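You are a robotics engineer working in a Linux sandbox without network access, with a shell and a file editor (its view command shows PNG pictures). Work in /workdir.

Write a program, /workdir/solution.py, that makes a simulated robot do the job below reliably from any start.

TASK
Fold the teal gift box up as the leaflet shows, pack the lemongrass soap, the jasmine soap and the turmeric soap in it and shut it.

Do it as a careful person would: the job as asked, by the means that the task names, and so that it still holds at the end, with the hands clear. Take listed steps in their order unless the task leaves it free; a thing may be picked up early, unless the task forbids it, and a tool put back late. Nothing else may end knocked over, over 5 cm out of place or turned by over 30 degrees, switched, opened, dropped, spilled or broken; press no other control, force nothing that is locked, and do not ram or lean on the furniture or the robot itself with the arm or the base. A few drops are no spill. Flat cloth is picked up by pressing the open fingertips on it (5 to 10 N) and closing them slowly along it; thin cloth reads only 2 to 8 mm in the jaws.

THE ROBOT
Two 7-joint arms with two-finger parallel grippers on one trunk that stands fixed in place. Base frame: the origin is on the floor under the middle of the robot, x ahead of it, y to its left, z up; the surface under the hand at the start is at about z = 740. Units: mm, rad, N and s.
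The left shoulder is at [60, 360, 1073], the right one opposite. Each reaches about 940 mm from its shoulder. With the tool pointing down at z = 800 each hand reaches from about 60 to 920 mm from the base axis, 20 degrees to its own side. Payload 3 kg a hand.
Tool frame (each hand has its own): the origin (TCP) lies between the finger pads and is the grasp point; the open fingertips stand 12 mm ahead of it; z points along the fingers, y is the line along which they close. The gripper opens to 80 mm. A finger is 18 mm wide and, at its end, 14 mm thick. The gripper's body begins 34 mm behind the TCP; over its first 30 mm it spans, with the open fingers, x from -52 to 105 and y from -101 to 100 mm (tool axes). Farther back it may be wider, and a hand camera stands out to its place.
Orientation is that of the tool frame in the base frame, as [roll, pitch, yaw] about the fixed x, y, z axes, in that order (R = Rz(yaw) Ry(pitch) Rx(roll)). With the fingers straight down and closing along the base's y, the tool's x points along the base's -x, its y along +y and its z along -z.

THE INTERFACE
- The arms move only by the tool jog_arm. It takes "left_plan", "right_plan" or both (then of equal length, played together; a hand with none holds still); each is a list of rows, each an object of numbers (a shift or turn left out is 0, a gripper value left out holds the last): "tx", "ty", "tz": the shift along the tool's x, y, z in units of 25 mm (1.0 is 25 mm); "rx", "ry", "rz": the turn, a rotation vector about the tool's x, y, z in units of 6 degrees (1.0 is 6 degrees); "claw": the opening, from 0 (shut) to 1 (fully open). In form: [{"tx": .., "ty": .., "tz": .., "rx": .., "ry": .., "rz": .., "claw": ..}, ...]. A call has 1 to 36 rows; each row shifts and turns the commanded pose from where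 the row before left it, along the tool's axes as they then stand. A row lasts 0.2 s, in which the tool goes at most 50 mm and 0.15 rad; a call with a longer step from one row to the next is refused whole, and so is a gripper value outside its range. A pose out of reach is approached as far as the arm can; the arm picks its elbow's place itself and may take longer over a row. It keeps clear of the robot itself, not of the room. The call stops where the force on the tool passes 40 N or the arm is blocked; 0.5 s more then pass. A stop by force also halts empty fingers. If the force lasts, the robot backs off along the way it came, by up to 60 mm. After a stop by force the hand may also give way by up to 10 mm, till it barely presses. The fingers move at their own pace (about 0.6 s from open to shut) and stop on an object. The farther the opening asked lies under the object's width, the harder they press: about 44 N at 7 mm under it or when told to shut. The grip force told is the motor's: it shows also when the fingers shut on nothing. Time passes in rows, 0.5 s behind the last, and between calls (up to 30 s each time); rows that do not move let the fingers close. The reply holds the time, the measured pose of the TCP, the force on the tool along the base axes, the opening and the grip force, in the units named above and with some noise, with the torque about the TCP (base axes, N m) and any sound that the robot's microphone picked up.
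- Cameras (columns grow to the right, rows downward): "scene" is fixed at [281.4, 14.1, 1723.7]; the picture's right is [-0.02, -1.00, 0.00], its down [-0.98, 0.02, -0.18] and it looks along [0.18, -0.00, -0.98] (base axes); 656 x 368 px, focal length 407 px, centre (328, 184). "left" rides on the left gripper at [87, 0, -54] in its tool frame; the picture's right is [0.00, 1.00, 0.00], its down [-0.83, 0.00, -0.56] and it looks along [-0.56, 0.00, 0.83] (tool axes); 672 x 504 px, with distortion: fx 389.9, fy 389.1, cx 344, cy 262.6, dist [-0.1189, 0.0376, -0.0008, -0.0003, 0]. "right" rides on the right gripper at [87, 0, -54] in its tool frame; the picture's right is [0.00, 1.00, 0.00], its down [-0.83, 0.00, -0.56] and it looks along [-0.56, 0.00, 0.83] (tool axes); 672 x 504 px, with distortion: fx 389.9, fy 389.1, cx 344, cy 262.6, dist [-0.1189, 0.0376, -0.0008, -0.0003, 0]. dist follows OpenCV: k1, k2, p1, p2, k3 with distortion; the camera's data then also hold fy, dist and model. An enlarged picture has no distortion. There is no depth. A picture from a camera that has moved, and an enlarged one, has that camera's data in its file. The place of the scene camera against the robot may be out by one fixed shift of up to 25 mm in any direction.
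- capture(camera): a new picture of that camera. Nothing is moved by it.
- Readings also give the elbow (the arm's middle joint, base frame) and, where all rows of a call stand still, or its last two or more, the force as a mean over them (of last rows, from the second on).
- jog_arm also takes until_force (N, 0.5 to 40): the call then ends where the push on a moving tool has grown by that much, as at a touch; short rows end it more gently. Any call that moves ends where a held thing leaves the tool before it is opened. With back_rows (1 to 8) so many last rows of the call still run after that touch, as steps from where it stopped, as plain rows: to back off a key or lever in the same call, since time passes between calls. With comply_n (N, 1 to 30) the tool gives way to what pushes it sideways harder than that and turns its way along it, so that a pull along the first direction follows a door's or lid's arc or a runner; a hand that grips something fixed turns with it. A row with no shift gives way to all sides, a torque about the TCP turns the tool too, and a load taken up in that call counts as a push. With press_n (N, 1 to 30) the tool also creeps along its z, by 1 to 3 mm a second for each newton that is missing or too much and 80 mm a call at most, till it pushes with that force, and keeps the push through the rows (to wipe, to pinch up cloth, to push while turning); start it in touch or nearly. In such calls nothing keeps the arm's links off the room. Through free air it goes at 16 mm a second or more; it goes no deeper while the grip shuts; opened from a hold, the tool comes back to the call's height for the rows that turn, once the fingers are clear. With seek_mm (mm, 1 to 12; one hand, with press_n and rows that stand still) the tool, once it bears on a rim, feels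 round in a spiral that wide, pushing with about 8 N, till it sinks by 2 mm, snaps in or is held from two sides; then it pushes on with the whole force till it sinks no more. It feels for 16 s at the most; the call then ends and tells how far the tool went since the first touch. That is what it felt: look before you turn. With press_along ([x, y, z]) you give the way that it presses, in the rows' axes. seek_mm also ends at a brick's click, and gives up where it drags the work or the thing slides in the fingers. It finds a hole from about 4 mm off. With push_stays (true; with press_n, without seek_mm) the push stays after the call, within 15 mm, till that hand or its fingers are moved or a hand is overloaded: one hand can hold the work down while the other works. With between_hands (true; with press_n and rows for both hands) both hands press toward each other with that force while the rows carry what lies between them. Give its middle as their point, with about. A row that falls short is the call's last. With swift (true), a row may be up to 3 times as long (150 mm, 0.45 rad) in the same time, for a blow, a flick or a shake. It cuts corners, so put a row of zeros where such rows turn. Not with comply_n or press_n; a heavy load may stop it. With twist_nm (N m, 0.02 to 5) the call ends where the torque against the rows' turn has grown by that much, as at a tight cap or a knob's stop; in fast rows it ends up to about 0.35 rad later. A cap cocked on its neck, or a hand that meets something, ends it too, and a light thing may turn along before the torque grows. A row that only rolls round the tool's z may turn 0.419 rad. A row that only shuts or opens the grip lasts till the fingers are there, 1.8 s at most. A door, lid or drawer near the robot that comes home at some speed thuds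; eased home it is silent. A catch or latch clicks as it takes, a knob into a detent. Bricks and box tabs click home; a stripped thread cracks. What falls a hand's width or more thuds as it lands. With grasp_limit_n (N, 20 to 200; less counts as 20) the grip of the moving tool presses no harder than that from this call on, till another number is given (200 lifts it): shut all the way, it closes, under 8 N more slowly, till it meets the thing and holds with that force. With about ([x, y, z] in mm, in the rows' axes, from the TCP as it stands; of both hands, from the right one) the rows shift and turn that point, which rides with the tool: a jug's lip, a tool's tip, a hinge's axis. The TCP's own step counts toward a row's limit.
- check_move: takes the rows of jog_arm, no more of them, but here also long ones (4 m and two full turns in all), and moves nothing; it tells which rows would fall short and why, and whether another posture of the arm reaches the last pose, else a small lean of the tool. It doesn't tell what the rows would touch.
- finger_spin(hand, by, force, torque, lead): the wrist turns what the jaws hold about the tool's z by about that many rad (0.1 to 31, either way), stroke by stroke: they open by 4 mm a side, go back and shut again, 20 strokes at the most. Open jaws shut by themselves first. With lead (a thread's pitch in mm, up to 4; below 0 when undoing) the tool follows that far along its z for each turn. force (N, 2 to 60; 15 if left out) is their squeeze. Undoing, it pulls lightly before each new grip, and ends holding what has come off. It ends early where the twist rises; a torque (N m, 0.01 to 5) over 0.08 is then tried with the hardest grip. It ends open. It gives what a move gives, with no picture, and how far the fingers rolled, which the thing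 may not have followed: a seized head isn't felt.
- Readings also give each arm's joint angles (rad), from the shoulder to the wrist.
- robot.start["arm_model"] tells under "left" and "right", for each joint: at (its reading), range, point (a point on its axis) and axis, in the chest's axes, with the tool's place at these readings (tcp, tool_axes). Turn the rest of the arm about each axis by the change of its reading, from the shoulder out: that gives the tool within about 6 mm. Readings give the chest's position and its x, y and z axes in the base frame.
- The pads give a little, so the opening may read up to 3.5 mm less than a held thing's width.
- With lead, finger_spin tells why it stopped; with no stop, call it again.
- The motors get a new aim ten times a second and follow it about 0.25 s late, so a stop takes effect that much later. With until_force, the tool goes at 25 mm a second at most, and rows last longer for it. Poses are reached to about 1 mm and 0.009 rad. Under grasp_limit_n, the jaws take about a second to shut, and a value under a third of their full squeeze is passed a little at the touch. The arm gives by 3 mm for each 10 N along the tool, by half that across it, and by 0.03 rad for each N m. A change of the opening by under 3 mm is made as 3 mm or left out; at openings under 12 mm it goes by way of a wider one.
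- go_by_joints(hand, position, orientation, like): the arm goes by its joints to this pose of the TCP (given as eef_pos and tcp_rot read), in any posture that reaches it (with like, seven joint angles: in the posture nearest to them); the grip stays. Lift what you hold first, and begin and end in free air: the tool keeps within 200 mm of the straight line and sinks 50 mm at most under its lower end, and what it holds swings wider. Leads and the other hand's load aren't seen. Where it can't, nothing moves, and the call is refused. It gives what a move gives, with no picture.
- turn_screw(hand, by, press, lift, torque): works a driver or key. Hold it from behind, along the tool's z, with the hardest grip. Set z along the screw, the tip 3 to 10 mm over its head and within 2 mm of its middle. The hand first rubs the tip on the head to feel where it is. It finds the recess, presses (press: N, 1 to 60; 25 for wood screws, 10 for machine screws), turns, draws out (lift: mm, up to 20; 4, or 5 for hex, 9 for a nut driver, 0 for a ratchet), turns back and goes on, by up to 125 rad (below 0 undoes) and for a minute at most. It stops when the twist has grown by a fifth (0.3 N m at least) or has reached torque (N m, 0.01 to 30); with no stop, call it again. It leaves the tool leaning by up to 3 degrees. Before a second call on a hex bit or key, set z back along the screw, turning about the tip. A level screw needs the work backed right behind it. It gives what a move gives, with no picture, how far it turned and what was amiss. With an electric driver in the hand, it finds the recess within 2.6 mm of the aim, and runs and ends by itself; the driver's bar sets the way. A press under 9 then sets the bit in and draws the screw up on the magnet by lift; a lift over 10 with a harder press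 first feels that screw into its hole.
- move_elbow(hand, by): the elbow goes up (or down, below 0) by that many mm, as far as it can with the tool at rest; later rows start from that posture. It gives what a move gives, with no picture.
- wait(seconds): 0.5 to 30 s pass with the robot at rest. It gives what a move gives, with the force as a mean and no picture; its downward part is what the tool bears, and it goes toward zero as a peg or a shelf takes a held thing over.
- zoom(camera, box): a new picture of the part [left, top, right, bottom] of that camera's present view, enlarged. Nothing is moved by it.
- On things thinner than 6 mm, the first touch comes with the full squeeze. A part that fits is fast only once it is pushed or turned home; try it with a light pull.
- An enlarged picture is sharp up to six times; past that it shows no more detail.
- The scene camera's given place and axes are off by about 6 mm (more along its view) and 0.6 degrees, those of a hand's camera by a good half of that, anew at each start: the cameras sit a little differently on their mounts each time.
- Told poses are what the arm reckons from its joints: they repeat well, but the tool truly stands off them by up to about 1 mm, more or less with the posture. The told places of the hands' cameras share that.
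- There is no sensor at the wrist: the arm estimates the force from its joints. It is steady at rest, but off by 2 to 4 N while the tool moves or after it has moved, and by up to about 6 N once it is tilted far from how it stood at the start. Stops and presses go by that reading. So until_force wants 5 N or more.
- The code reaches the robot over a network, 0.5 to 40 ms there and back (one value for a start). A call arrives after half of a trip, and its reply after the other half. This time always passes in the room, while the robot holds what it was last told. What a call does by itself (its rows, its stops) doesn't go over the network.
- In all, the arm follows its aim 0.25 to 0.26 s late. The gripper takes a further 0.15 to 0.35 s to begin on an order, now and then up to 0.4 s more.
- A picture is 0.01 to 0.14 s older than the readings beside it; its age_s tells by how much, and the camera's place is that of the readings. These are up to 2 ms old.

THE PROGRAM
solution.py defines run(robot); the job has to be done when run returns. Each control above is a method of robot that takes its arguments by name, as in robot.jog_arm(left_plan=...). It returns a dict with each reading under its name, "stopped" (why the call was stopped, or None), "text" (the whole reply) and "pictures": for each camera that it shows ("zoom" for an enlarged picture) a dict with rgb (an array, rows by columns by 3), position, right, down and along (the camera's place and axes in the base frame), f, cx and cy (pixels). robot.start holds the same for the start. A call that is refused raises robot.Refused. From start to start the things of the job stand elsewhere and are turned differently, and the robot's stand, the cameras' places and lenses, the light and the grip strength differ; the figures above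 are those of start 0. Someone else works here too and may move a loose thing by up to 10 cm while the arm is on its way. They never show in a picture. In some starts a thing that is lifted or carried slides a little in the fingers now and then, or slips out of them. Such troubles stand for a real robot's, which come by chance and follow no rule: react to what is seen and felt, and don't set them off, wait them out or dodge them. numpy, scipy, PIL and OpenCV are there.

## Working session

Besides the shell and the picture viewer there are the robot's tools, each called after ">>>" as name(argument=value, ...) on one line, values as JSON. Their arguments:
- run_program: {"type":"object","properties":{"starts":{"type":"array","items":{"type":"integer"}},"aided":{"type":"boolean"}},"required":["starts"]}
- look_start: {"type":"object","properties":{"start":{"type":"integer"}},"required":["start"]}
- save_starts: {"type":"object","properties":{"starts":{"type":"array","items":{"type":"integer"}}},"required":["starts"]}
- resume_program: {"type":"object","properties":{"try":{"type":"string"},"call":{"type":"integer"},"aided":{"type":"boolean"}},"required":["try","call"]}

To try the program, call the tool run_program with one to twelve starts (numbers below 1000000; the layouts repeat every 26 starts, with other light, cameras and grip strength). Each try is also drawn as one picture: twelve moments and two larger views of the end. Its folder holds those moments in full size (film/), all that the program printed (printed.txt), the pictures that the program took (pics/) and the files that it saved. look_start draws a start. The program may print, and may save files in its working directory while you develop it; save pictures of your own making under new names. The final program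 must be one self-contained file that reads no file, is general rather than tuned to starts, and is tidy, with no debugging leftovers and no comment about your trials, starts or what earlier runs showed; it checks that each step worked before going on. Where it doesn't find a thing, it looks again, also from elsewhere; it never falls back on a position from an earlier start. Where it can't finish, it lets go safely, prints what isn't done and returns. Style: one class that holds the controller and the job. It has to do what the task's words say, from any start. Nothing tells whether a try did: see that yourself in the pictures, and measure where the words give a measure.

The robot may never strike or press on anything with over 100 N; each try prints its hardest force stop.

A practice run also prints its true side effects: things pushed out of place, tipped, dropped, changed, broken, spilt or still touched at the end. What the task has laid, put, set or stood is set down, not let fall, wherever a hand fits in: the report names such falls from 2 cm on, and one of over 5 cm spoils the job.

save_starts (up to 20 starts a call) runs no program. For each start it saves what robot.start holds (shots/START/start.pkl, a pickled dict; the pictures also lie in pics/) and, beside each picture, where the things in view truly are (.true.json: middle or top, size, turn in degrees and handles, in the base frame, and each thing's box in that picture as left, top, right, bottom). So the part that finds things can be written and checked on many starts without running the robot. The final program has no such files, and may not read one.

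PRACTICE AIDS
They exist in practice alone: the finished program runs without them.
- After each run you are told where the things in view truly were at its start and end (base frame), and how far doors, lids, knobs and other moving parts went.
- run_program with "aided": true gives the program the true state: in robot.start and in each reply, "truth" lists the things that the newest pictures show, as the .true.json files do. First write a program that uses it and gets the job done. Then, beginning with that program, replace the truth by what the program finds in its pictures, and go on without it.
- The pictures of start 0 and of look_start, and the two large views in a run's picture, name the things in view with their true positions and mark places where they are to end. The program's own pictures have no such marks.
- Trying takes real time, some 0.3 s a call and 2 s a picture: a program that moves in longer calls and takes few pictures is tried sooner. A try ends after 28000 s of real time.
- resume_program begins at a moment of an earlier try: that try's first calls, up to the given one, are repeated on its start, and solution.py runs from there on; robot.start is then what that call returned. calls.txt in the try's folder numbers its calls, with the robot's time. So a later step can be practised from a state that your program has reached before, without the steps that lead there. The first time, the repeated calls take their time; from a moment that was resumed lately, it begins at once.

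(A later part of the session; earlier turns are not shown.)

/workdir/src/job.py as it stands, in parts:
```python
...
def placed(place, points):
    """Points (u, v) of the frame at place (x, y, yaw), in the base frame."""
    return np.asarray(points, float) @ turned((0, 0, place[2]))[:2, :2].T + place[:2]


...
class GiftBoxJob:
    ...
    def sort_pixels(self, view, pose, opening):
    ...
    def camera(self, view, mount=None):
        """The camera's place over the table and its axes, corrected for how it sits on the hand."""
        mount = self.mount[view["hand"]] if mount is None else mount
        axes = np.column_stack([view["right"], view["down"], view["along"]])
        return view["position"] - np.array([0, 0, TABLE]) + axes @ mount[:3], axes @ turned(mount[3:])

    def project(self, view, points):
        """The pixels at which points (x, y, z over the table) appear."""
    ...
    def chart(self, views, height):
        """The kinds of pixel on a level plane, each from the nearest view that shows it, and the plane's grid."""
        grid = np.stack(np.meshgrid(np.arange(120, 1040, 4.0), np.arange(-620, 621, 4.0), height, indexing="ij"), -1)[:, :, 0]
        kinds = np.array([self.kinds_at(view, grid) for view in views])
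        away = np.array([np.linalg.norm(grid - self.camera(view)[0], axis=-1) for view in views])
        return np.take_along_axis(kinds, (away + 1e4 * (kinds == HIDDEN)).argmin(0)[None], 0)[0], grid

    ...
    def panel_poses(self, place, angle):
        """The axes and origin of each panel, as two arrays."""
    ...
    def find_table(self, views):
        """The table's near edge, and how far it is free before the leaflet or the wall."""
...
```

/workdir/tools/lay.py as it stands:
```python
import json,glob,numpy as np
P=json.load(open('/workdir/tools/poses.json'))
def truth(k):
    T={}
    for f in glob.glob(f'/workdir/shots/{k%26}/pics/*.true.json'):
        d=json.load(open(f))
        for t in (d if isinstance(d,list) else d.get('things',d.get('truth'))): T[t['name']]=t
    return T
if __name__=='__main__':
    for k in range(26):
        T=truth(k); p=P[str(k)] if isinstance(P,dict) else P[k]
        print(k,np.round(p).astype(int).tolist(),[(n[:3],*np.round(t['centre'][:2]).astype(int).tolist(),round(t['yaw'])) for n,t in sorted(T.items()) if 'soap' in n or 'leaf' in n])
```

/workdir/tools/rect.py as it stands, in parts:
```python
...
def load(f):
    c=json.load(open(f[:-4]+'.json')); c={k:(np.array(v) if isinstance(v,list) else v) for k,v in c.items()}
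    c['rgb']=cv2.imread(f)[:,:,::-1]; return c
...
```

```bash
cd /workdir; cat > tools/off.py <<'E'
"""offline harness: a GiftBoxJob without robot, fed with pickled views"""
import sys,pickle,numpy as np,cv2,importlib.util,time
sys.path.insert(0,'/workdir/tools'); sys.path.insert(0,'/workdir/src')
import job as J
from lay import truth,P
class Fake:
    Refused=RuntimeError
    def __init__(s,k): s.start=pickle.load(open(f'/workdir/shots/{k%26}/start.pkl','rb'))
def make(k): return J.GiftBoxJob(Fake(k))
def views(j,recs):
    out=[]
    for v,pose,w in recs:
        v=dict(v); j.sort_pixels(v,pose,w); out.append(v)
    return out
PAL=np.uint8([(60,110,160),(140,140,0),(255,255,255),(0,200,0),(0,128,255),(30,30,30),(128,0,128)])
def kindimg(k): return PAL[k]
def draw(j,v,place=None,angle=None,scale=1):
    im=cv2.resize(v['rgb'][...,::-1].copy(),None,fx=scale,fy=scale,interpolation=cv2.INTER_CUBIC)
    place=j.place if place is None else place; angle=j.angle if angle is None else angle
    for (n,c),ax,o in zip(j.corners.items(),*j.panel_poses(place,angle)):
        p=(j.project(v,c[len(c)//2:]@ax.T+o)+.5)*scale-.5; cv2.polylines(im,[np.int32(p*16)],True,(0,0,255),1,cv2.LINE_AA,4)
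    return im
E
cat > /tmp/a.py <<'E'
from off import *
ims=[]
for k in (0,22):
    j=make(k); V=views(j,pickle.load(open(f'/workdir/runs/057_start{k}/survey.pkl','rb')))
    kinds,grid=j.chart(V,0); ims.append(cv2.resize(kindimg(kinds[::-1,::-1]),None,fx=2,fy=2,interpolation=0))
    j.find_table(V); print(j.front_edge)
cv2.imwrite('/workdir/v/s.png',np.hstack(ims))
E
PYTHONPATH=tools python3 /tmp/a.py
```

```text
Traceback (most recent call last):
  File "/tmp/a.py", line 1, in <module>
    from off import *
  File "/workdir/tools/off.py", line 2, in <module>
    import sys,pickle,numpy as np,cv2,importlib.util,time
ModuleNotFoundError: No module named 'cv2'
```

View /workdir/v/s.png

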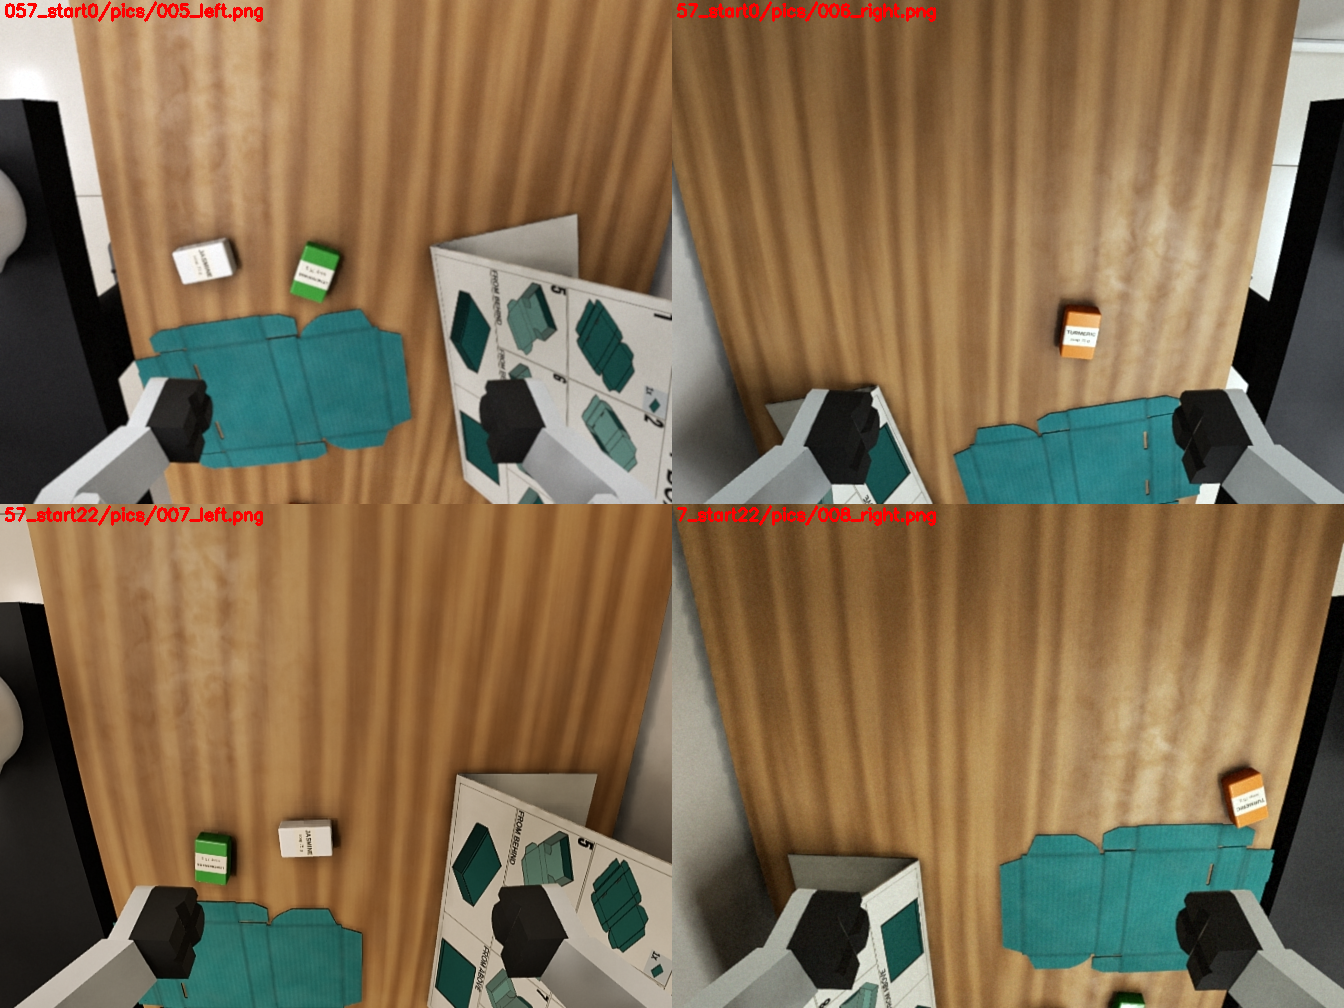

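```bash
cd /workdir; echo $PYTHONPATH; cat > py <<'E'
#!/bin/bash
PYTHONPATH=$PYTHONPATH:/workdir/tools exec python3 "$@"
E
chmod +x py; rm v/s.png; ./py /tmp/a.py; nproc
```

```text
292.0
196.0
2
```

View /workdir/v/s.png

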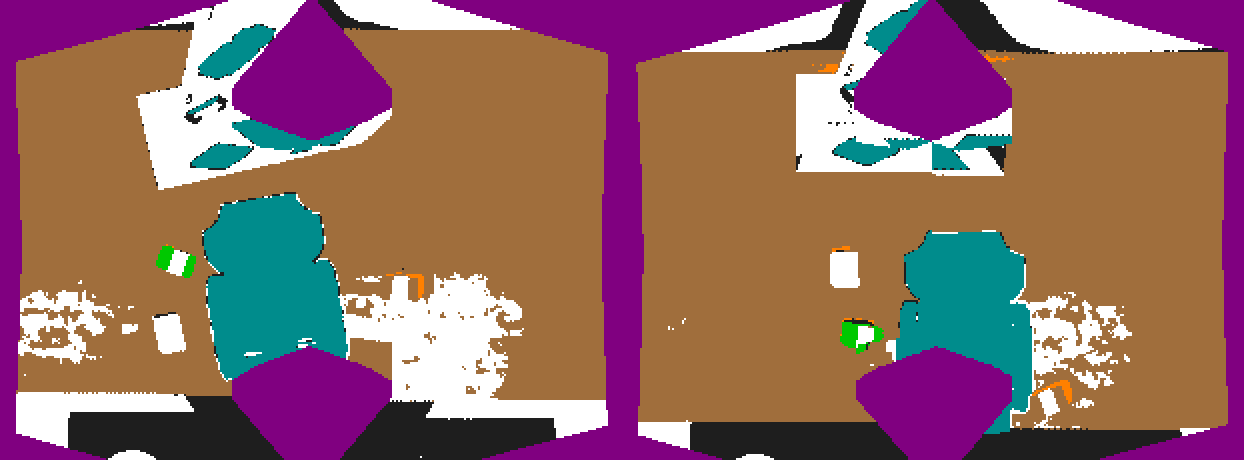

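```bash
cd /workdir; cat > /tmp/a.py <<'E'
from off import *
for k in (0,10,22):
    j=make(k); V=views(j,pickle.load(open(f'/workdir/runs/057_start{k}/survey.pkl','rb'))); T=truth(k)
    for v in V:
        im=cv2.GaussianBlur(v['rgb'].astype(np.float32),(0,0),.8)
        def s(p):
            px=j.project(v,np.array(p,float)[None])[0]
            if not(0<=px[0]<671 and 0<=px[1]<503): return None
            c=im[int(px[1]+.5),int(px[0]+.5)]; return f'{c.round().astype(int)} ({np.log((c[0]+3)/(c[1]+3)):.2f},{np.log((c[2]+3)/(c[1]+3)):.2f})'
        for n,t in T.items():
            if 'soap' in n and (t['centre'][1]>0)==(v['hand']=='left'):
                pl=(*t['centre'][:2],t['yaw']-90)
                print(k,n[:4],*[s((*J.placed(pl,p),z)) for p,z in(((25,0),24),((0,17),24),((0,55),0))])
        l=im.sum(-1)*np.isin(v['kind'],(J.WOOD,J.WHITE)); e=j.camera(v)[0]
        kinds,g=j.chart([v],0); m=(g[...,0]>320)&(g[...,0]<600)&(np.abs(g[...,1])>330)&(kinds!=J.HIDDEN)
        c=cv2.remap(im,j.project(v,g),None,cv2.INTER_LINEAR)[m]; bg=np.log((c[:,2]+3)/(c[:,1]+3)); o=np.argsort(bg)
        print('   wood',[(c[o[int(q*(len(o)-1))]].round().astype(int).tolist(),round(float(bg[o[int(q*(len(o)-1))]]),2)) for q in (.02,.5,.98)])
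E
./py /tmp/a.py
```

```text
0 lemo [ 65 154  59] (-0.84,-0.93) [242 239 228] (0.01,-0.05) [170 126  86] (0.30,-0.37)
0 jasm [244 241 239] (0.01,-0.01) [248 243 232] (0.02,-0.05) [159 118  79] (0.29,-0.38)
   wood [([146, 104, 66], -0.44), ([189, 150, 105], -0.34), ([196, 162, 126], -0.25)]
0 turm [228 158  75] (0.36,-0.73) [197 201 194] (-0.02,-0.03) [180 151 116] (0.17,-0.26)
   wood [([116, 83, 48], -0.51), ([134, 100, 66], -0.4), ([196, 171, 133], -0.24)]
10 jasm [215 204 198] (0.05,-0.03) [206 190 175] (0.08,-0.09) [152 105  64] (0.36,-0.48)
   wood [([134, 91, 54], -0.5), ([150, 106, 71], -0.39), ([185, 168, 147], -0.13)]
10 turm [201 111  38] (0.58,-1.02) [168 166 155] (0.01,-0.07) [145 109  73] (0.28,-0.39)
   wood [([178, 96, 34], -0.97), ([153, 115, 75], -0.42), ([37, 107, 111], 0.04)]
22 lemo [ 79 146  62] (-0.60,-0.84) [188 165 137] (0.13,-0.18) [159 115  69] (0.32,-0.50)
22 jasm [218 207 194] (0.05,-0.06) [219 204 181] (0.07,-0.12) [120  77  39] (0.43,-0.65)
   wood [([132, 87, 48], -0.56), ([166, 124, 78], -0.45), ([172, 136, 97], -0.33)]
22 turm [237 171  84] (0.32,-0.69) [87 35 10] (0.86,-1.04) [188 158 122] (0.17,-0.25)
   wood [([119, 82, 44], -0.58), ([156, 117, 72], -0.47), ([199, 173, 126], -0.31)]
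```

```bash
cd /workdir; cat tools/chain.py | head -30; for f in runs/0{2,3,4,5}*/; do n=$(grep -c -i click $f/printed.txt); echo -n "$(basename $f):$n "; done; echo; grep -l "front(" runs/*/solution.py | tr '\n' ' '
```

```text
import numpy as np
from scipy.optimize import brentq
def ang(t): return t if t<14 else (t-8.7)/.38
def solve(L,F,phi,cap=90):
    th=np.zeros(3)
    for it in range(3000):
        c=np.cumsum(th); P=np.vstack([[0,0],np.cumsum(np.c_[-np.cos(np.radians(c)),np.sin(np.radians(c))]*np.array(L)[:,None],0)])
        M=F*(np.cos(np.radians(phi))*(P[3,1]-P[:3,1])+np.sin(np.radians(phi))*(P[:3,0]-P[3,0]))
        n=np.array([max(0,ang(m)) for m in M]); n[0]=min(n[0],cap); th+=.05*(n-th)
    return th,P[3]
for L,k,Fs in (((39,7,39.5),5.5,(1,2,2.3,2.6,3,3.4,4,5)),((39,113,29.5),5.5,(.5,.8,1,1.2,1.4,1.6,2))):
  for phi in (40,25):
    print(L,phi)
    for F in Fs:
        th,e=solve(L,F/k,phi); print('  F',F,th.round(),e.round(),'r',np.hypot(*e).round(1),'a',np.degrees(np.arctan2(e[1],-e[0])).round())
020_start0:0 021_start12:0 022_start12:0 023_start12:0 024_start12:0 025_start12:0 026_start12:0 027_start12:0 028_start12:0 029_start12:0 030_start12:1 031_start12:0 032_start12:0 033_start12:0 034_start12:0 035_start12:0 036_start12:0 037_start12:0 038_start12:0 039_start12:0 040_start12:0 041_start12:0 042_start12:0 043_start12:0 044_start12:0 045_start12:0 046_start12:0 047_start12:0 048_start12:0 049_start12:0 050_start12:0 051_start12:0 052_start12:0 053_start12:0 054_start12:0 055_start12:0 056_start12:0 057_start0:0 057_start10:0 057_start22:0 
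runs/024_start12/solution.py runs/025_start12/solution.py runs/026_start12/solution.py 
```

```bash
cd /workdir; for r in 02{4,6,7,8,9} 03{0,1,2,3,4,5}; do f=runs/${r}_start12; echo "=== $r: $(head -2 $f/calls.txt | tail -1 | cut -c1-60)"; sed -n '/^def run/,$p' $f/solution.py | cut -c1-330; done
```

```text
=== 024: 2 6.0 s go_by_joints
def run(robot):
    d=Dev(robot); d.refix(); HL=ori(90,8); HR=ori(-90,8)
    d.travel('left',(0,150,90),HL); d.up('right',10,3); d.travel('right',(-90,-150,90),ori(-90)); d.refix(); 
    d.travel('left',(0,63,20),HL,claw=0); d.hold('left',(0,63),HL,18); d.show('hold')
    d.ear('right',1,-1,146,6)
    d.ear('right',-1,-1,146,6)
    d.travel('right',(-170,-58,90),ori(-90)); d.up('left',10,3)
    H=ori(0,18); d.travel('left',(28,66,20),H); d.refix(); d.hold('left',(28,66),H,24); d.show('hold')
    pt,on,W=d.front('right',-58,ori(-90))
    d.snap()
    d.up('left',10,3); d.travel('left',(60,150,110),ori(90)); d.show('released',hands=('right',))
    d.mv('right',[on(92,90),pt(-24.5,40,3,W),{}]); d.show('flat',hands=('right',))
    d.mv('right',[pt(-24.5,28,3,W),{}]); d.show('28',hands=('right',))
    d.mv('right',[pt(-24.5,15,3,W),{}]); d.show('15',hands=('right',))
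    d.mv('right',[pt(-58+13.5,15,2,0,0),{},{},{}]); d.show('pinch',hands=('right',))
    d.mv('right',[{'claw':30},pt(-58+13.5,70,10)]); d.show('end',hands=('right',)); d.snap()
=== 026: 2 6.0 s go_by_joints
def run(robot):
    d=Dev(robot); d.refix(); print(d.o,d.yaw)
    A=ori(180); HL=ori(90,8); HR=ori(-90,8)
    d.posture('right',(-20,-155,150),A); d.posture('left',(20,150,150),HL); d.refix()
    d.travel('left',(28,45,20),HL,claw=0); d.hold('left',(28,45),HL)
    d.flat_fold('right',(-22,-96.5),(0,-1),39,A,156,8)
    d.travel('right',(20,-130,110),HR); d.up('left',10,3); d.travel('left',(-20,155,110),A); d.posture('left',(-20,155,110),A)
    d.refix(); d.travel('right',(28,-45,20),HR); d.hold('right',(28,-45),HR)
    d.flat_fold('left',(-22,96.5),(0,1),39,A,156,8)
    d.travel('left',(-90,130,90),ori(90))
    d.up('right',10,3); d.hold('right',(0,-64),HR,18)
    d.ear('left',-1,1,146,6)
    d.ear('left',1,1,146,6)
    d.travel('left',(0,150,90),HL); d.up('right',10,3); d.travel('right',(-90,-150,90),ori(-90)); d.refix(); 
    d.travel('left',(0,64,20),HL,claw=0); d.hold('left',(0,64),HL,18)
    d.ear('right',1,-1,146,6)
    d.ear('right',-1,-1,146,6)
    d.travel('right',(-170,-58,90),ori(-90)); d.up('left',10,3)
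    H=ori(0,18); d.travel('left',(28,66,20),H); d.refix(); d.hold('left',(28,66),H,24); d.show('hold')
    pt,on,W=d.front('right',-58,ori(-90))
    d.up('left',10,3); d.mv('left',[P((35,70,60),d.ori('left'),15),P((60,170,70),d.ori('left'))]); d.show('released',hands=('right',))
    d.mv('right',[on(86,90),pt(-26,40,3,W),{}]); d.show('flat',hands=('right',))
    d.mv('right',[pt(-23,28,3,W),{}]); d.show('28',hands=('right',))
    d.mv('right',[pt(-21,15,3,W),{}]); d.show('15',hands=('right',))
    d.mv('right',[pt(-58+13.5,15,2,0,0),{},{},{}]); d.show('pinch',hands=('right',))
    d.mv('right',[{'claw':30},pt(-58+13.5,70,10)]); d.show('end',hands=('right',)); d.snap()
=== 027: 2 6.0 s go_by_joints
def run(robot):
    d=Dev(robot); d.refix(); R=d.ori('right'); V=d.tip('right')[1]; print(d.tip('right'))
    pt=lambda u,z,st=3,claw=None:P((u,V,z),R,st,claw)
    d.mv('right',[pt(-49,8,2),pt(-49,4.6,1),{}]); d.show('low',hands=('right',))
    for w in (24,18,13,0):
        d.mv('right',[pt(-63+max(w,10)/2,4.6,2,w),{},{},{},{}]); d.show('pinch%d'%w,hands=('right',)); print(d.r['right_grasp_force'])
    d.mv('right',[{'claw':20},{},{}]); d.show('open',hands=('right',))
    d.mv('right',[{'claw':40},pt(-58,70,10)]); d.show('end',hands=('right',)); d.snap(); robot.capture(camera='left')
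=== 028: 2 6.0 s go_by_joints
def run(robot):
    d=Dev(robot); d.refix(); R=d.ori('right'); V=d.tip('right')[1]; print(d.tip('right'))
    pt=lambda u,z,st=3,claw=None:P((u,V,z),R,st,claw)
    d.mv('right',[pt(-49,8,2),pt(-49,4.6,1),{}]); d.show('low',hands=('right',))
    for w in (24,18,13,0):
        d.mv('right',[pt(-63+max(w,10)/2,4.6,2,w),{},{},{},{}]); d.show('pinch%d'%w,hands=('right',)); print(d.r['right_grasp_force'])
    d.mv('right',[{'claw':20},{},{}]); d.show('open',hands=('right',))
    d.mv('right',[{'claw':40},pt(-58,70,10)]); d.show('end',hands=('right',)); d.snap(); robot.capture(camera='left')
=== 029: 2 6.0 s go_by_joints
def run(robot):
    d=Dev(robot); d.refix(); R=d.ori('right'); V=-45
    pt=lambda u,z,st=3,claw=None:P((u,V,z),R,st,claw)
    d.mv('right',[pt(-55,60,10,0),{},{},pt(-55,48,4),{}])
    for z in (43,41,39,37,35,33):
        d.mv('right',[pt(-55,z,.7),{},{}]); d.show('z%d'%z,hands=('right',),parts=('FW','WT','IW','RS'))
    d.wait(6); d.show('w',hands=('right',),parts=('FW','WT','IW','RS'))
    d.mv('right',[pt(-55,46,2),pt(-55,70,10),{}]); d.show('end',hands=('right',)); d.wait(5); d.show('end',hands=('right',))
    d.mv('right',[P((60,-40,110),ori(0,20),claw=80)]) if 0 else None
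=== 030: 2 6.0 s go_by_joints
def run(robot):
    d=Dev(robot); d.refix(); R=d.ori('right'); U,V,Z=d.tip('right'); K=('FW','WT','IW','RS','RFE')
    pt=lambda z,st=3,claw=None:P((U,V,z),R,st,claw)
    def sh(t): d.show(t,hands=('right',),parts=()); print('    ',{k:d.ang[k] for k in K},d.r['right_grasp_force'],d.r['right_grip_width'])
    d.wait(2); sh('w')
    for z in (2,0,-2,-4):
        d.mv('right',[pt(z,.7),{},{}]); sh('z%d'%z)
    d.mv('right',[pt(5,2),{'claw':20},{},{}]); sh('open')
    d.mv('right',[pt(70,10)]); sh('end')
=== 031: 2 6.0 s go_by_joints
def run(robot):
    d=Dev(robot); d.refix(); d.show('start')
    A=ori(180); HL=ori(90,8); HR=ori(-90,8)
    d.travel('right',(0,-220,120),ori(-90),claw=0)
    d.travel('left',(0,0,50),ori(0),z=100,claw=80); d.land('left',(0,0),ori(0),3,3.5); d.show('press',parts=())
    z=d.tip('left',True)[2]
    d.mv('left',[P((-70,0,z),ori(0),5),{}]); d.show('slid',parts=())
    d.up('left',10,3); d.travel('left',(100,150,120),HL,z=100,claw=0); d.refix()
    d.posture('left',(100,150,120),HL); d.posture('right',(100,-170,120),A); d.refix()
    d.travel('left',(118,45,20),HL,claw=0); d.hold('left',(118,45),HL)
    d.flat_fold('right',(168,-91.85),(0,-1),30.5,A,165,8,grab=21)
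    d.travel('right',(118,-130,110),HR); d.up('left',10,3); d.travel('left',(150,155,110),A); d.posture('left',(150,155,110),A)
    d.refix(); d.travel('right',(118,-45,20),HR); d.hold('right',(118,-45),HR)
    d.flat_fold('left',(168,91.85),(0,1),30.5,A,165,8,grab=21)
    d.travel('left',(118,150,110),HL); d.up('right',10,3); d.travel('right',(240,-100,110),ori(-90)); d.refix()
    d.travel('left',(122,55,20),HL); d.hold('left',(122,55),HL)
    d.flat_fold('right',(213.5,-22),(1,0),29.5,ori(-90),165,8,grab=21)
    d.up('left',10,3); d.travel('left',(60,200,110),HL); d.travel('right',(150,-200,110),ori(-90)); d.show('end'); d.snap(at=(80,0,20))
=== 032: 2 6.0 s go_by_joints
def run(robot):
    d=Dev(robot); d.refix(); d.show('start')
    A=ori(180); HL=ori(90,8); HR=ori(-90,8)
    d.up('right',10,3); d.drag('right',-60)
    d.travel('right',(240,-100,110),ori(-90),claw=0); d.refix()
    d.travel('left',(122,55,20),HL); d.hold('left',(122,55),HL)
    d.flat_fold('right',(213.5,-22),(1,0),29.5,ori(-90),165,8,grab=21)
    d.up('left',10,3); d.travel('left',(60,200,110),HL); d.travel('right',(150,-200,110),ori(-90)); d.show('end'); d.snap(at=(80,0,20))
=== 033: 2 6.0 s go_by_joints
def run(robot):
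    d=Dev(robot); d.refix(); d.show('start')
    H=ori(180,10)
    d.travel('left',(200,200,110),ori(0),claw=0)
    d.travel('right',(116,-24,45),H,z=110,claw=80); d.posture('right',(116,-24,45),H); d.refix(); d.hold('right',(116,-24),H)
    d.travel('left',(260,24,110),ori(0),claw=0)
    d.flat_fold('left',(213.5,24),(1,0),29.5,ori(0),165,8,grab=21,T=8.8)
    d.travel('left',(260,200,110),ori(0)); d.up('right',10,3); d.travel('right',(100,-200,110),ori(180)); d.show('end'); d.snap(at=(80,0,20))
=== 034: 2 6.0 s go_by_joints
def run(robot):
    d=Dev(robot); d.refix(); d.show('start')
    H=ori(180,10)
    d.travel('left',(200,200,110),ori(0),claw=0)
    d.travel('right',(116,-24,45),H,z=110,claw=80); d.posture('right',(116,-24,45),H); d.refix(); d.hold('right',(116,-24),H)
    d.travel('left',(260,24,110),ori(0),claw=0)
    d.flat_fold('left',(213.5,24),(1,0),29.5,ori(0),165,8,grab=21,T=8.8)
    d.travel('left',(260,200,110),ori(0)); d.up('right',10,3); d.travel('right',(100,-200,110),ori(180)); d.show('end'); d.snap(at=(80,0,20))
=== 035: 2 6.0 s go_by_joints
def run(robot):
    d=Dev(robot); d.ang.update(FW=89); d.refix(); d.show('start',parts=('FL',))
    d.cmd['right']=(d.cmd['right'][0]-[0,0,7],d.cmd['right'][1])
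    h='left'; R=ori(0); L=29.5; z0=d.tip(h)[2]; T=8.8; H=213.5
    pt=lambda a,z,st=6:P((H+a+T,24,z),R,st)
    d.up(h,3,3); d.mv(h,[pt(L+5,z0+.3),{}]); 
    sh=lambda t:d.show(t,hands=(h,),parts=('FL',))
    d.mv(h,[pt(L-2,z0+.3,2),{}]); sh('-2')
    d.mv(h,[pt(L-4,z0+.3,2),{}]); sh('-4')
    d.wait(2); sh('w')
    e=d.tip(h)[0]-T-L; H=e
    def arc(a,pre,below): return pt((L-pre)*cd(a)+1.5*sd(a),max(z0+.3,z0+1.5+(L-pre)*sd(a)-1.5*cd(a)-below))
    d.mv(h,[arc(0,3,0)]+[arc(a,3+a/20,a/20) for a in (5,10)]); sh('10')
    d.mv(h,[arc(a,3+a/20,a/20) for a in (15,20)]); sh('20')
    d.mv(h,[arc(a,3+a/20,a/20) for a in (25,30)]); sh('30')
    d.mv(h,[arc(a,3+a/20,a/20) for a in (35,40)]); sh('40')
```

```bash
cd /workdir; for r in 026 028 029 030; do echo "== $r"; cut -c1-200 runs/${r}_start12/printed.txt | grep -v "TEXT \[\]" | tail -32; done; for r in 05{2,3,4,5,6}; do f=runs/${r}_start12; echo "=== $r"; sed -n '/^def run/,$p' $f/solution.py | cut -c1-330; done; cut -c1-220 runs/056_start12/printed.txt
```

```text
== 026
21 66s lift z00.5: L[-22.4 141.5 23.3] F[-2.6 7.9 0.7] w0 s42 box[0.9 -0.3 1.0] y-0 t0 RS86 RBE-12 RFE-12 LS34
22 68s off: box[0.9 -0.3 1.0] y-0 t0 RS86 RBE-12 RFE-12 LS12
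   CLEARANCE hands 6 l7/body floor 14 fin
24 82s over 156: L[-21.7 86.6 17.7] F[-0.8 6.9 11.3] w0 s45 box[0.9 -0.3 1.0] y1 t0 RS86 RBE-12 RFE-12 LBE-27 LS145 LFE-27
   CLEARANCE hands 6 l7/body floor 14 fin
25 85s rest: box[0.9 -0.3 1.0] y1 t0 RS86 RBE-12 RFE-12 LBE-12 LS86 LFE-12
30 99s ear grip: L[-97.9 96.7 21.0] F[0.4 -0.9 1.2] w2 s61 box[0.9 -0.3 1.0] y1 t0 RS86 RBE-12 RFE-12 LBE-12? LS89 LFE-1
32 111s ear over: L[-24.9 73.8 21.4] F[0.7 -1.9 1.3] w2 s54 box[0.2 0.9 1.0] y1 t0 RS86 RBE-12 RFE-12 LBE-12 LS89 LFE145
33 114s ear rest: box[0.2 0.9 1.0] y1 t0 RS86 RBE-12 RFE-12 LBE-12 LS86 LFE85
35 120s ear grip: L[97.8 97.3 20.6] F[-0.3 3.1 1.1] w2 s50 box[0.2 0.9 1.0] y1 t0 RS86 RBE-12 RFE-12 LBE2 LS91 LFE85?
37 132s ear over: L[26.2 73.8 20.4] F[1.1 2.4 -0.1] w2 s61 box[1.2 0.7 1.0] y1 t0 RS86 RBE-12 RFE-12 LBE146 LS91 LFE85
38 135s ear rest: box[0.9 -0.3 1.0] y1 t0 RS86 RBE-12 RFE-12 LBE86 LS86 LFE85
45 152s ear grip: R[98.6 -97.1 20.3] F[-0.5 1.0 2.2] w2 s49 box[-0.1 -0.3 1.0] y0 t0 RS90 RFE-12? LBE86 LS86 LFE85
47 164s ear over: R[26.1 -74.1 20.6] F[0.4 -0.9 -0.3] w2 s59 box[0.9 -0.6 1.0] y0 t0 RS89 RBE145 RFE-12 LBE86 LS86 LFE85
48 167s ear rest: box[-0.1 -0.3 1.0] y0 t0 RS86 RBE86 RFE-12? LBE86 LS86 LFE85
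50 173s ear grip: R[-97.7 -96.4 20.9] F[-1.1 -1.3 2.7] w2 s59 box[0.9 -0.6 1.0] y0 t0 RS91 RBE85 RFE1 LBE86 LS86 LFE85
52 184s ear over: R[-24.8 -74.1 21.0] F[0.6 0.1 -0.7] w2 s57 box[-0.1 -0.3 1.0] y0 t0 RS90 RBE85 RFE145 LBE86 LS86 LFE85
53 188s ear rest: box[-0.1 -0.3 1.0] y0 t0 RS87 RBE85 RFE86 LBE86 LS86 LFE85
57 200s hold: L[28.2 65.4 6.1] F[-4.9 8.3 23.6] w0 s71 R[-169.5 -57.0 89.3] F[-0.4 1.6 0.7] w30 s58 box[-0.1 -0.3 1.0] y0 t0 RS87? RBE85 RFE86 LBE86 LS86 LFE85
60 210s lift z0-0.3: R[-121.0 -57.7 66.6] F[-6.2 -1.4 5.4] w0 s58 box[1.8 -0.7 1.0] y0 t0 RS87 RBE85? RFE86 FW35 WT22 IW14 LBE86 LS86 LFE85
61 215s off: box[1.8 -0.7 1.0] y0 t0 RS87? RBE85 RFE86 FW12 WT7 LBE86 LS86 LFE85
62 219s 68: R[-120.3 -56.9 62.5] F[-4.0 0.6 3.8] w29 s58 box[1.6 -1.7 1.0] y0 t0 RS87 RBE85? RFE86 FW51 WT21 IW11 LBE86 LS86 LFE85
   CLEARANCE hands 8 body/body floor 13 fin
63 222s over: R[-64.6 -56.7 56.8] F[-0.1 0.0 7.7] w30 s58 box[1.6 -1.7 1.0] y0 t0 RS86 RBE85 RFE90 FW91 WT46 IW12 LBE86 LS86 LFE91
   CLEARANCE hands 4 body/body floor 15 fin
   CLEARANCE hands 4 body/body floor 46 fin
65 227s released: R[-64.2 -56.9 56.0] F[0.8 1.5 6.7] w30 s58 box[1.6 -1.7 1.0] y0 t0 RS86 RBE85 RFE91 FW91 WT49 IW11 LBE86 LS86 LFE92
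66 229s flat: R[-54.0 -56.8 42.6] F[-4.3 0.6 8.4] w29 s58 box[6.0 -0.7 1.0] y0 t0 RS88 RBE85 RFE91 FW91 WT80 IW10 LBE86 LS88 LFE93
67 231s 28: R[-49.1 -56.5 32.9] F[-1.6 -0.5 15.1] w30 s59 box[6.0 -0.7 1.0] y0 t0 RS90 RBE85 RFE90 FW91 WT99 IW18 LBE86 LS90 LFE92
68 233s 15: R[-47.5 -56.9 16.1] F[-2.1 0.3 4.7] w32 s59 box[-0.1 -0.3 1.0] y-1 t0 RS90 RBE85 RFE90 FW90 WT97 IW41 LBE86 LS90 LFE90
69 235s pinch: R[-56.2 -57.6 15.7] F[1.1 1.3 3.7] w20 s58 box[-3.5 -1.5 2.0] y0 t0 RS90 RBE85 RFE90 FW89 WT97 IW59 LBE86 LS90 LFE90
70 238s end: R[-57.1 -57.0 69.9] F[-0.1 0.3 0.6] w30 s58 box[-11.7 -1.5 37.0] y-1 t11 RS89 RBE85 RFE89 BW2 FW84 WT85 IW44 LBE86 LS89 LFE89
== 028
[-47.48485305 -56.36407629  16.10001573]
   (held thing left, row 3)
3 237s low: R[-49.0 -56.0 6.4] F[-1.3 0.3 7.2] w30 s59 box[-1.4 -0.3 1.0] y0 t0 RFE90 IW51 WT98 FW90 RS90 RBE85 LBE86 LS90
4 239s pinch24: R[-50.6 -56.6 5.6] F[0.4 0.8 3.4] w25 s59 box[-0.4 -0.5 1.0] y0 t0 RFE90 IW59 WT97 FW89 RS90 RBE85 LBE86 LS90
4.6
5 241s pinch18: R[-54.0 -56.1 5.7] F[-0.8 0.4 3.0] w20 s58 box[-0.4 -0.5 1.0] y0 t0 RFE89 IW81 WT84 FW88 RS88 RBE85 LBE86 LS88
8.4
   (held thing left, row 5)
7 244s pinch13: R[-56.7 -56.4 5.3] F[-1.4 0.6 4.4] w12 s58 box[-0.4 -0.5 1.0] y0 t0 RFE90 IW104 WT71 FW89 RS88 RBE85 LBE86 LS88
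4.4
8 245s pinch0: R[-57.6 -56.6 5.3] F[-0.5 0.4 3.7] w9 s58 box[0.8 0.2 2.0] y0 t0 RFE90 IW109 WT71 FW90 RS88 RBE85 LBE86 LS88
21.1
9 247s open: R[-57.5 -56.5 4.4] F[-0.3 -0.7 0.2] w20 s58 box[-0.4 -0.5 2.0] y0 t0 RFE90 IW108 WT70 FW90 RS88 RBE85 LBE86 LS88
10 249s end: R[-58.2 -56.8 69.8] F[-0.2 -0.3 0.8] w40 s57 box[-0.4 -0.5 2.0] y0 t0 RFE90 IW108 WT70 FW90 RS88 RBE85 LBE86 LS88
== 029
3 254s z43: R[-54.6 -44.8 43.8] F[0.4 -0.3 3.2] w0 s58 box[-0.2 -0.3 1.0] y0 t0 WT70 IW108 FW90 RS88
4 256s z41: R[-54.6 -44.8 43.5] F[-0.3 -0.9 6.5] w0 s58 box[-0.2 -0.3 1.0] y0 t0 WT70 IW107 FW90 RS88
5 257s z39: R[-54.6 -44.8 43.4] F[-1.5 -1.8 12.1] w0 s58 box[-0.2 -0.3 1.0] y0 t0 WT70 IW107 FW90 RS88
6 259s z37: R[-54.5 -44.8 43.3] F[-2.5 -3.0 17.6] w0 s58 box[-0.2 -0.3 1.0] y0 t0 WT71 IW107 FW90 RS88
7 260s z35: R[-54.6 -44.8 43.3] F[-3.8 -3.7 22.8] w0 s58 box[-0.2 -0.3 1.0] y0 t0 WT71 IW106 FW90 RS88
8 262s z33: R[-54.5 -44.8 43.2] F[-4.5 -4.7 28.1] w0 s58 box[-0.2 -0.3 1.0] y0 t0 WT71 IW106 FW90 RS88
9 268s w: R[-54.2 -44.6 43.2] F[-4.0 -4.3 28.1] w0 s58 box[0.1 0.7 1.0] y0 t0 WT71 IW105 FW90 RS88
10 271s end: R[-54.9 -44.7 69.8] F[-0.9 0.2 0.3] w0 s58 box[0.1 0.7 2.0] y0 t0 RFE90 WT71 IW105 FW89 RS88 LBE86 LS88 RBE85
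11 277s end: R[-54.9 -44.7 69.8] F[-0.8 0.4 0.2] w0 s58 box[0.1 0.7 2.0] y0 t0 RFE90 WT71 IW105 FW89 RS88 LBE86 LS88 RBE85
== 030
2 248s w: R[-58.5 -56.2 5.4] F[-0.9 0.4 3.6] w9 s58 box[-0.0 0.4 2.0] y0 t0 RFE90 FW90 IW109 WT71 RS88 LBE86 LS88 RBE85
     {'FW': 89.9, 'WT': 71.3, 'IW': 108.8, 'RS': 88.2, 'RFE': 89.5} 20.8 9.3
3 250s z2: R[-58.4 -56.1 5.3] F[-2.3 -1.2 11.8] w9 s58 box[-0.0 0.4 2.0] y0 t0 RFE90 FW90 IW109 WT72 RS88 LBE86 LS88 RBE85
     {'FW': 89.9, 'WT': 71.6, 'IW': 108.6, 'RS': 88.2, 'RFE': 89.5} 21.4 9.3
4 251s z0: R[-58.3 -56.0 5.2] F[-2.9 -2.0 16.3] w9 s58 box[-0.0 0.4 2.0] y0 t0 RFE90 FW90 IW108 WT73 RS88 LBE86 LS88 RBE85
     {'FW': 89.8, 'WT': 72.6, 'IW': 107.6, 'RS': 88.2, 'RFE': 89.5} 20.9 9.3
5 253s z-2: R[-58.3 -56.2 4.4] F[-4.9 -3.2 21.7] w9 s58 box[-0.0 0.4 2.0] y0 t0 RFE90 FW90 IW101 WT80 RS88 LBE86 LS88 RBE85
     {'FW': 89.5, 'WT': 79.9, 'IW': 100.6, 'RS': 88.3, 'RFE': 89.5} 20.6 9.3
   TEXT ['heard: click, click']
6 254s z-4: R[-58.2 -56.1 4.2] F[-2.8 -2.8 25.1] w9 s58 box[-0.0 0.4 2.0] y0 t0 RFE90 FW90 IW100 WT80 RS88 LBE86 LS88 RBE85
     {'FW': 89.5, 'WT': 80.3, 'IW': 100.2, 'RS': 88.3, 'RFE': 89.5} 20.9 9.3
7 257s open: R[-58.9 -56.3 4.1] F[0.1 0.9 1.9] w20 s58 box[-1.2 -0.4 2.0] y0 t0 RFE90 FW89 IW99 WT80 RS88 LBE86 LS88 RBE85
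     {'FW': 89.3, 'WT': 79.9, 'IW': 98.8, 'RS': 88.3, 'RFE': 89.5} 0.0 20.5
8 259s end: R[-59.1 -55.8 68.8] F[-0.6 1.0 -0.4] w20 s57 box[-1.2 -0.4 2.0] y0 t0 RFE90 FW89 IW99 WT80 RS88 LBE86 LS88 RBE85
     {'FW': 89.3, 'WT': 79.9, 'IW': 98.8, 'RS': 88.3, 'RFE': 89.5} 0.0 20.5
=== 052
def run(robot):
    d=Dev(robot); d.ang.update(FW=89,BW=47); d.refix(); d.shut()
=== 053
def run(robot):
    d=Dev(robot); d.ang.update(FW=89,BW=47); d.refix(); d.shut()
=== 054
def run(robot):
    d=Dev(robot); d.ang.update(FW=89,BW=47); d.refix(); d.shut()
=== 055
def run(robot):
    d=Dev(robot); d.ang.update(FW=89,BW=47); d.refix(); d.shut()
=== 056
def run(robot):
    d=Dev(robot); d.ang.update(FW=89,BW=47); d.refix(); d.shut()
[array([ 32.5, -25. ,  50.8]), array([ 30.2, -25. ,  47.9]), array([ 26.4, -25. ,  41.1]), array([ 23.9, -25. ,  33.5])] [ 41.17503812 -25.          65.59967414] [ 36.55707526 -25.          59.79638581]
   ik [-1.    0.96  1.46  2.12 -0.94  1.3  -0.81] 0.0
8 582s phi 100: L[-72.0 0.3 13.0] F[-0.0 -0.2 0.2] w70 s-25 R[96.8 -25.4 109.8] F[0.6 1.0 0.8] w79 s58 box[-0.4 0.3 2.0] y-1 t0 LW94? RW90 WT80 BW91 FL54 LID9
9 586s phi 145: L[-72.1 0.3 13.0] F[-1.2 -0.3 0.7] w70 s-25 R[36.2 -24.8 60.7] F[0.7 2.6 2.5] w80 s60 box[-0.5 -0.7 1.0] y-1 t0 LW94? RW90 WT80 BW91 FL53 LID53
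11 589s rock 66: L[-120.2 25.9 71.1] F[-0.2 -0.5 0.6] w0 s-26 R[30.1 -24.6 48.7] F[0.9 1.7 2.5] w80 s60 box[-1.5 -0.5 1.0] y-1 t0 LW94? RW90 WT80 BW91 FL53 LID64
13 592s tuck 55: L[-69.4 25.1 73.0] F[-1.0 -0.7 1.3] w0 s-27 R[29.3 -25.0 47.5] F[0.4 1.8 1.0] w80 s61 box[-1.5 -0.5 1.0] y-1 t0 LW94 RW90 WT80 BW91 FL56 LID65
14 593s tuck 70: L[-65.6 25.5 67.1] F[-1.2 0.9 2.4] w0 s-27 R[30.4 -24.4 47.5] F[0.4 1.5 0.0] w80 s61 box[-0.5 -0.7 1.0] y-1 t0 LW94 RW90 WT80 BW88 FL65 LID69
15 594s tuck 85: L[-62.3 25.0 63.3] F[-1.5 0.4 3.0] w0 s-27 R[30.8 -24.6 48.4] F[1.5 1.0 -0.7] w80 s61 box[-0.5 -0.7 1.0] y-1 t0 LW94 RW90 WT80 BW86 FL75 LID71
16 596s tuck 100: L[-55.7 24.5 61.6] F[-3.7 -0.6 2.8] w0 s-27 R[31.3 -25.0 48.4] F[3.9 0.1 1.4] w80 s61 box[-0.5 -0.7 1.0] y-2 t0 LW94 RW90 WT80 BW84 FL90 LID73
17 597s tuck 112: L[-52.5 25.2 59.5] F[-4.9 0.3 1.8] w0 s-27 R[31.0 -24.9 48.3] F[6.2 -0.6 2.8] w80 s60 box[-1.5 -0.5 1.0] y-2 t0 LW94 RW90 WT80 BW84 FL100 LID73
18 598s tuck 114: L[-51.0 24.6 60.3] F[-5.7 0.9 1.4] w0 s-27 R[30.8 -25.0 47.9] F[7.3 -0.2 4.6] w80 s60 box[-1.5 -0.5 1.0] y-2 t0 LW94 RW90 WT80 BW84 FL104 LID73
19 599s l 69: L[-52.5 24.9 53.2] F[-3.6 -0.1 0.6] w0 s-28 R[27.9 -25.3 46.6] F[4.9 -0.2 1.5] w80 s60 box[-2.3 0.6 1.0] y-3 t0 LW94 RW90 WT80 BW84 FL107 LID75
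20 600s l 72: L[-54.2 24.7 48.5] F[-2.8 0.4 1.5] w0 s-28 R[27.7 -24.7 44.3] F[2.1 1.6 2.9] w80 s59 box[-2.3 0.6 1.0] y-3 t0 LW94 RW90 WT80 BW84 FL104 LID78
21 602s l 74: L[-55.6 25.1 46.9] F[-3.2 0.5 1.5] w0 s-28 R[26.9 -24.9 42.8] F[2.2 0.5 1.6] w80 s59 box[-2.3 0.6 1.0] y-3 t0 LW94 RW90 WT80 BW85 FL100 LID79
22 602s l 76: L[-57.2 24.7 47.3] F[-3.7 1.3 1.5] w0 s-28 R[26.7 -25.2 41.8] F[2.5 0.8 0.4] w80 s59 box[-1.3 0.5 1.0] y-4 t0 LW94 RW90 WT80 BW85 FL93 LID81
23 603s l 78: L[-56.9 24.8 47.3] F[-3.2 1.2 1.7] w0 s-28 R[26.5 -25.4 41.0] F[2.4 1.0 1.2] w80 s58 box[-0.4 0.3 1.0] y-5 t0 LW93 RW90 WT80 BW85 FL90 LID82
24 607s gone: L[-129.5 151.1 110.0] F[0.5 0.6 1.0] w0 s4 R[26.1 -24.6 41.3] F[0.8 0.3 -0.2] w80 s58 box[-2.3 0.6 1.0] y-5 t0 LW93? RW90 WT80 BW85 FL90 LID82
25 609s l 84: L[-129.8 151.0 110.4] F[-0.1 0.2 0.9] w0 s4 R[24.8 -25.2 38.2] F[-1.5 0.8 2.9] w80 s56 box[-2.3 0.6 1.0] y-5 t0 LW93? RW90 WT80 BW86 FL90 LID87
26 610s l 87: L[-129.8 151.0 110.4] F[0.1 0.3 1.5] w0 s4 R[24.4 -24.8 36.6] F[0.3 -0.3 2.1] w80 s56 box[-2.3 0.6 1.0] y-5 t0 LW93? RW90 WT80 BW86 FL89 LID89
27 611s l 90: L[-129.8 151.0 110.4] F[-0.1 0.7 1.6] w0 s4 R[24.1 -24.8 34.6] F[0.0 0.2 3.3] w80 s55 box[-2.3 0.6 1.0] y-5 t0 LW93? RW90 WT80 BW87 FL87 LID92
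28 612s l 92: L[-129.8 151.0 110.4] F[0.1 0.8 1.6] w0 s4 R[24.0 -25.1 33.4] F[-0.2 1.0 3.6] w80 s55 box[-2.3 0.6 1.0] y-5 t0 LW93? RW90 WT80 BW87 FL86 LID94
29 619s w: L[-129.8 151.0 110.4] F[0.1 0.6 1.6] w0 s4 R[24.0 -24.7 32.4] F[0.0 0.6 2.2] w80 s55 box[-2.3 0.6 1.0] y-5 t0 LW93? RW90 WT80 BW87 FL85 LID94
30 621s up: L[-129.7 151.0 110.4] F[-0.0 0.9 1.7] w0 s4 R[25.7 -24.9 39.9] F[0.1 0.1 -0.2] w80 s57 box[-2.3 0.6 1.0] y-5 t0 LW93? RW90 WT80 BW87 FL85 LID94
31 623s up: L[-129.8 151.0 110.4] F[-0.1 0.8 1.3] w0 s4 R[41.1 -24.6 79.5] F[0.2 0.4 0.7] w80 s58 box[-2.3 0.6 1.0] y-5 t0 LW93? RW90 WT80 BW87 FL85 LID94
33 646s end: L[-129.8 151.2 110.3] F[-0.2 -0.7 1.7] w0 s4 R[-0.0 -200.0 160.1] F[-0.8 -0.6 0.3] w80 s58 box[-2.3 0.6 1.0] y-5 t0 LW93 RW90 WT80 BW87? FL85 LID94
```

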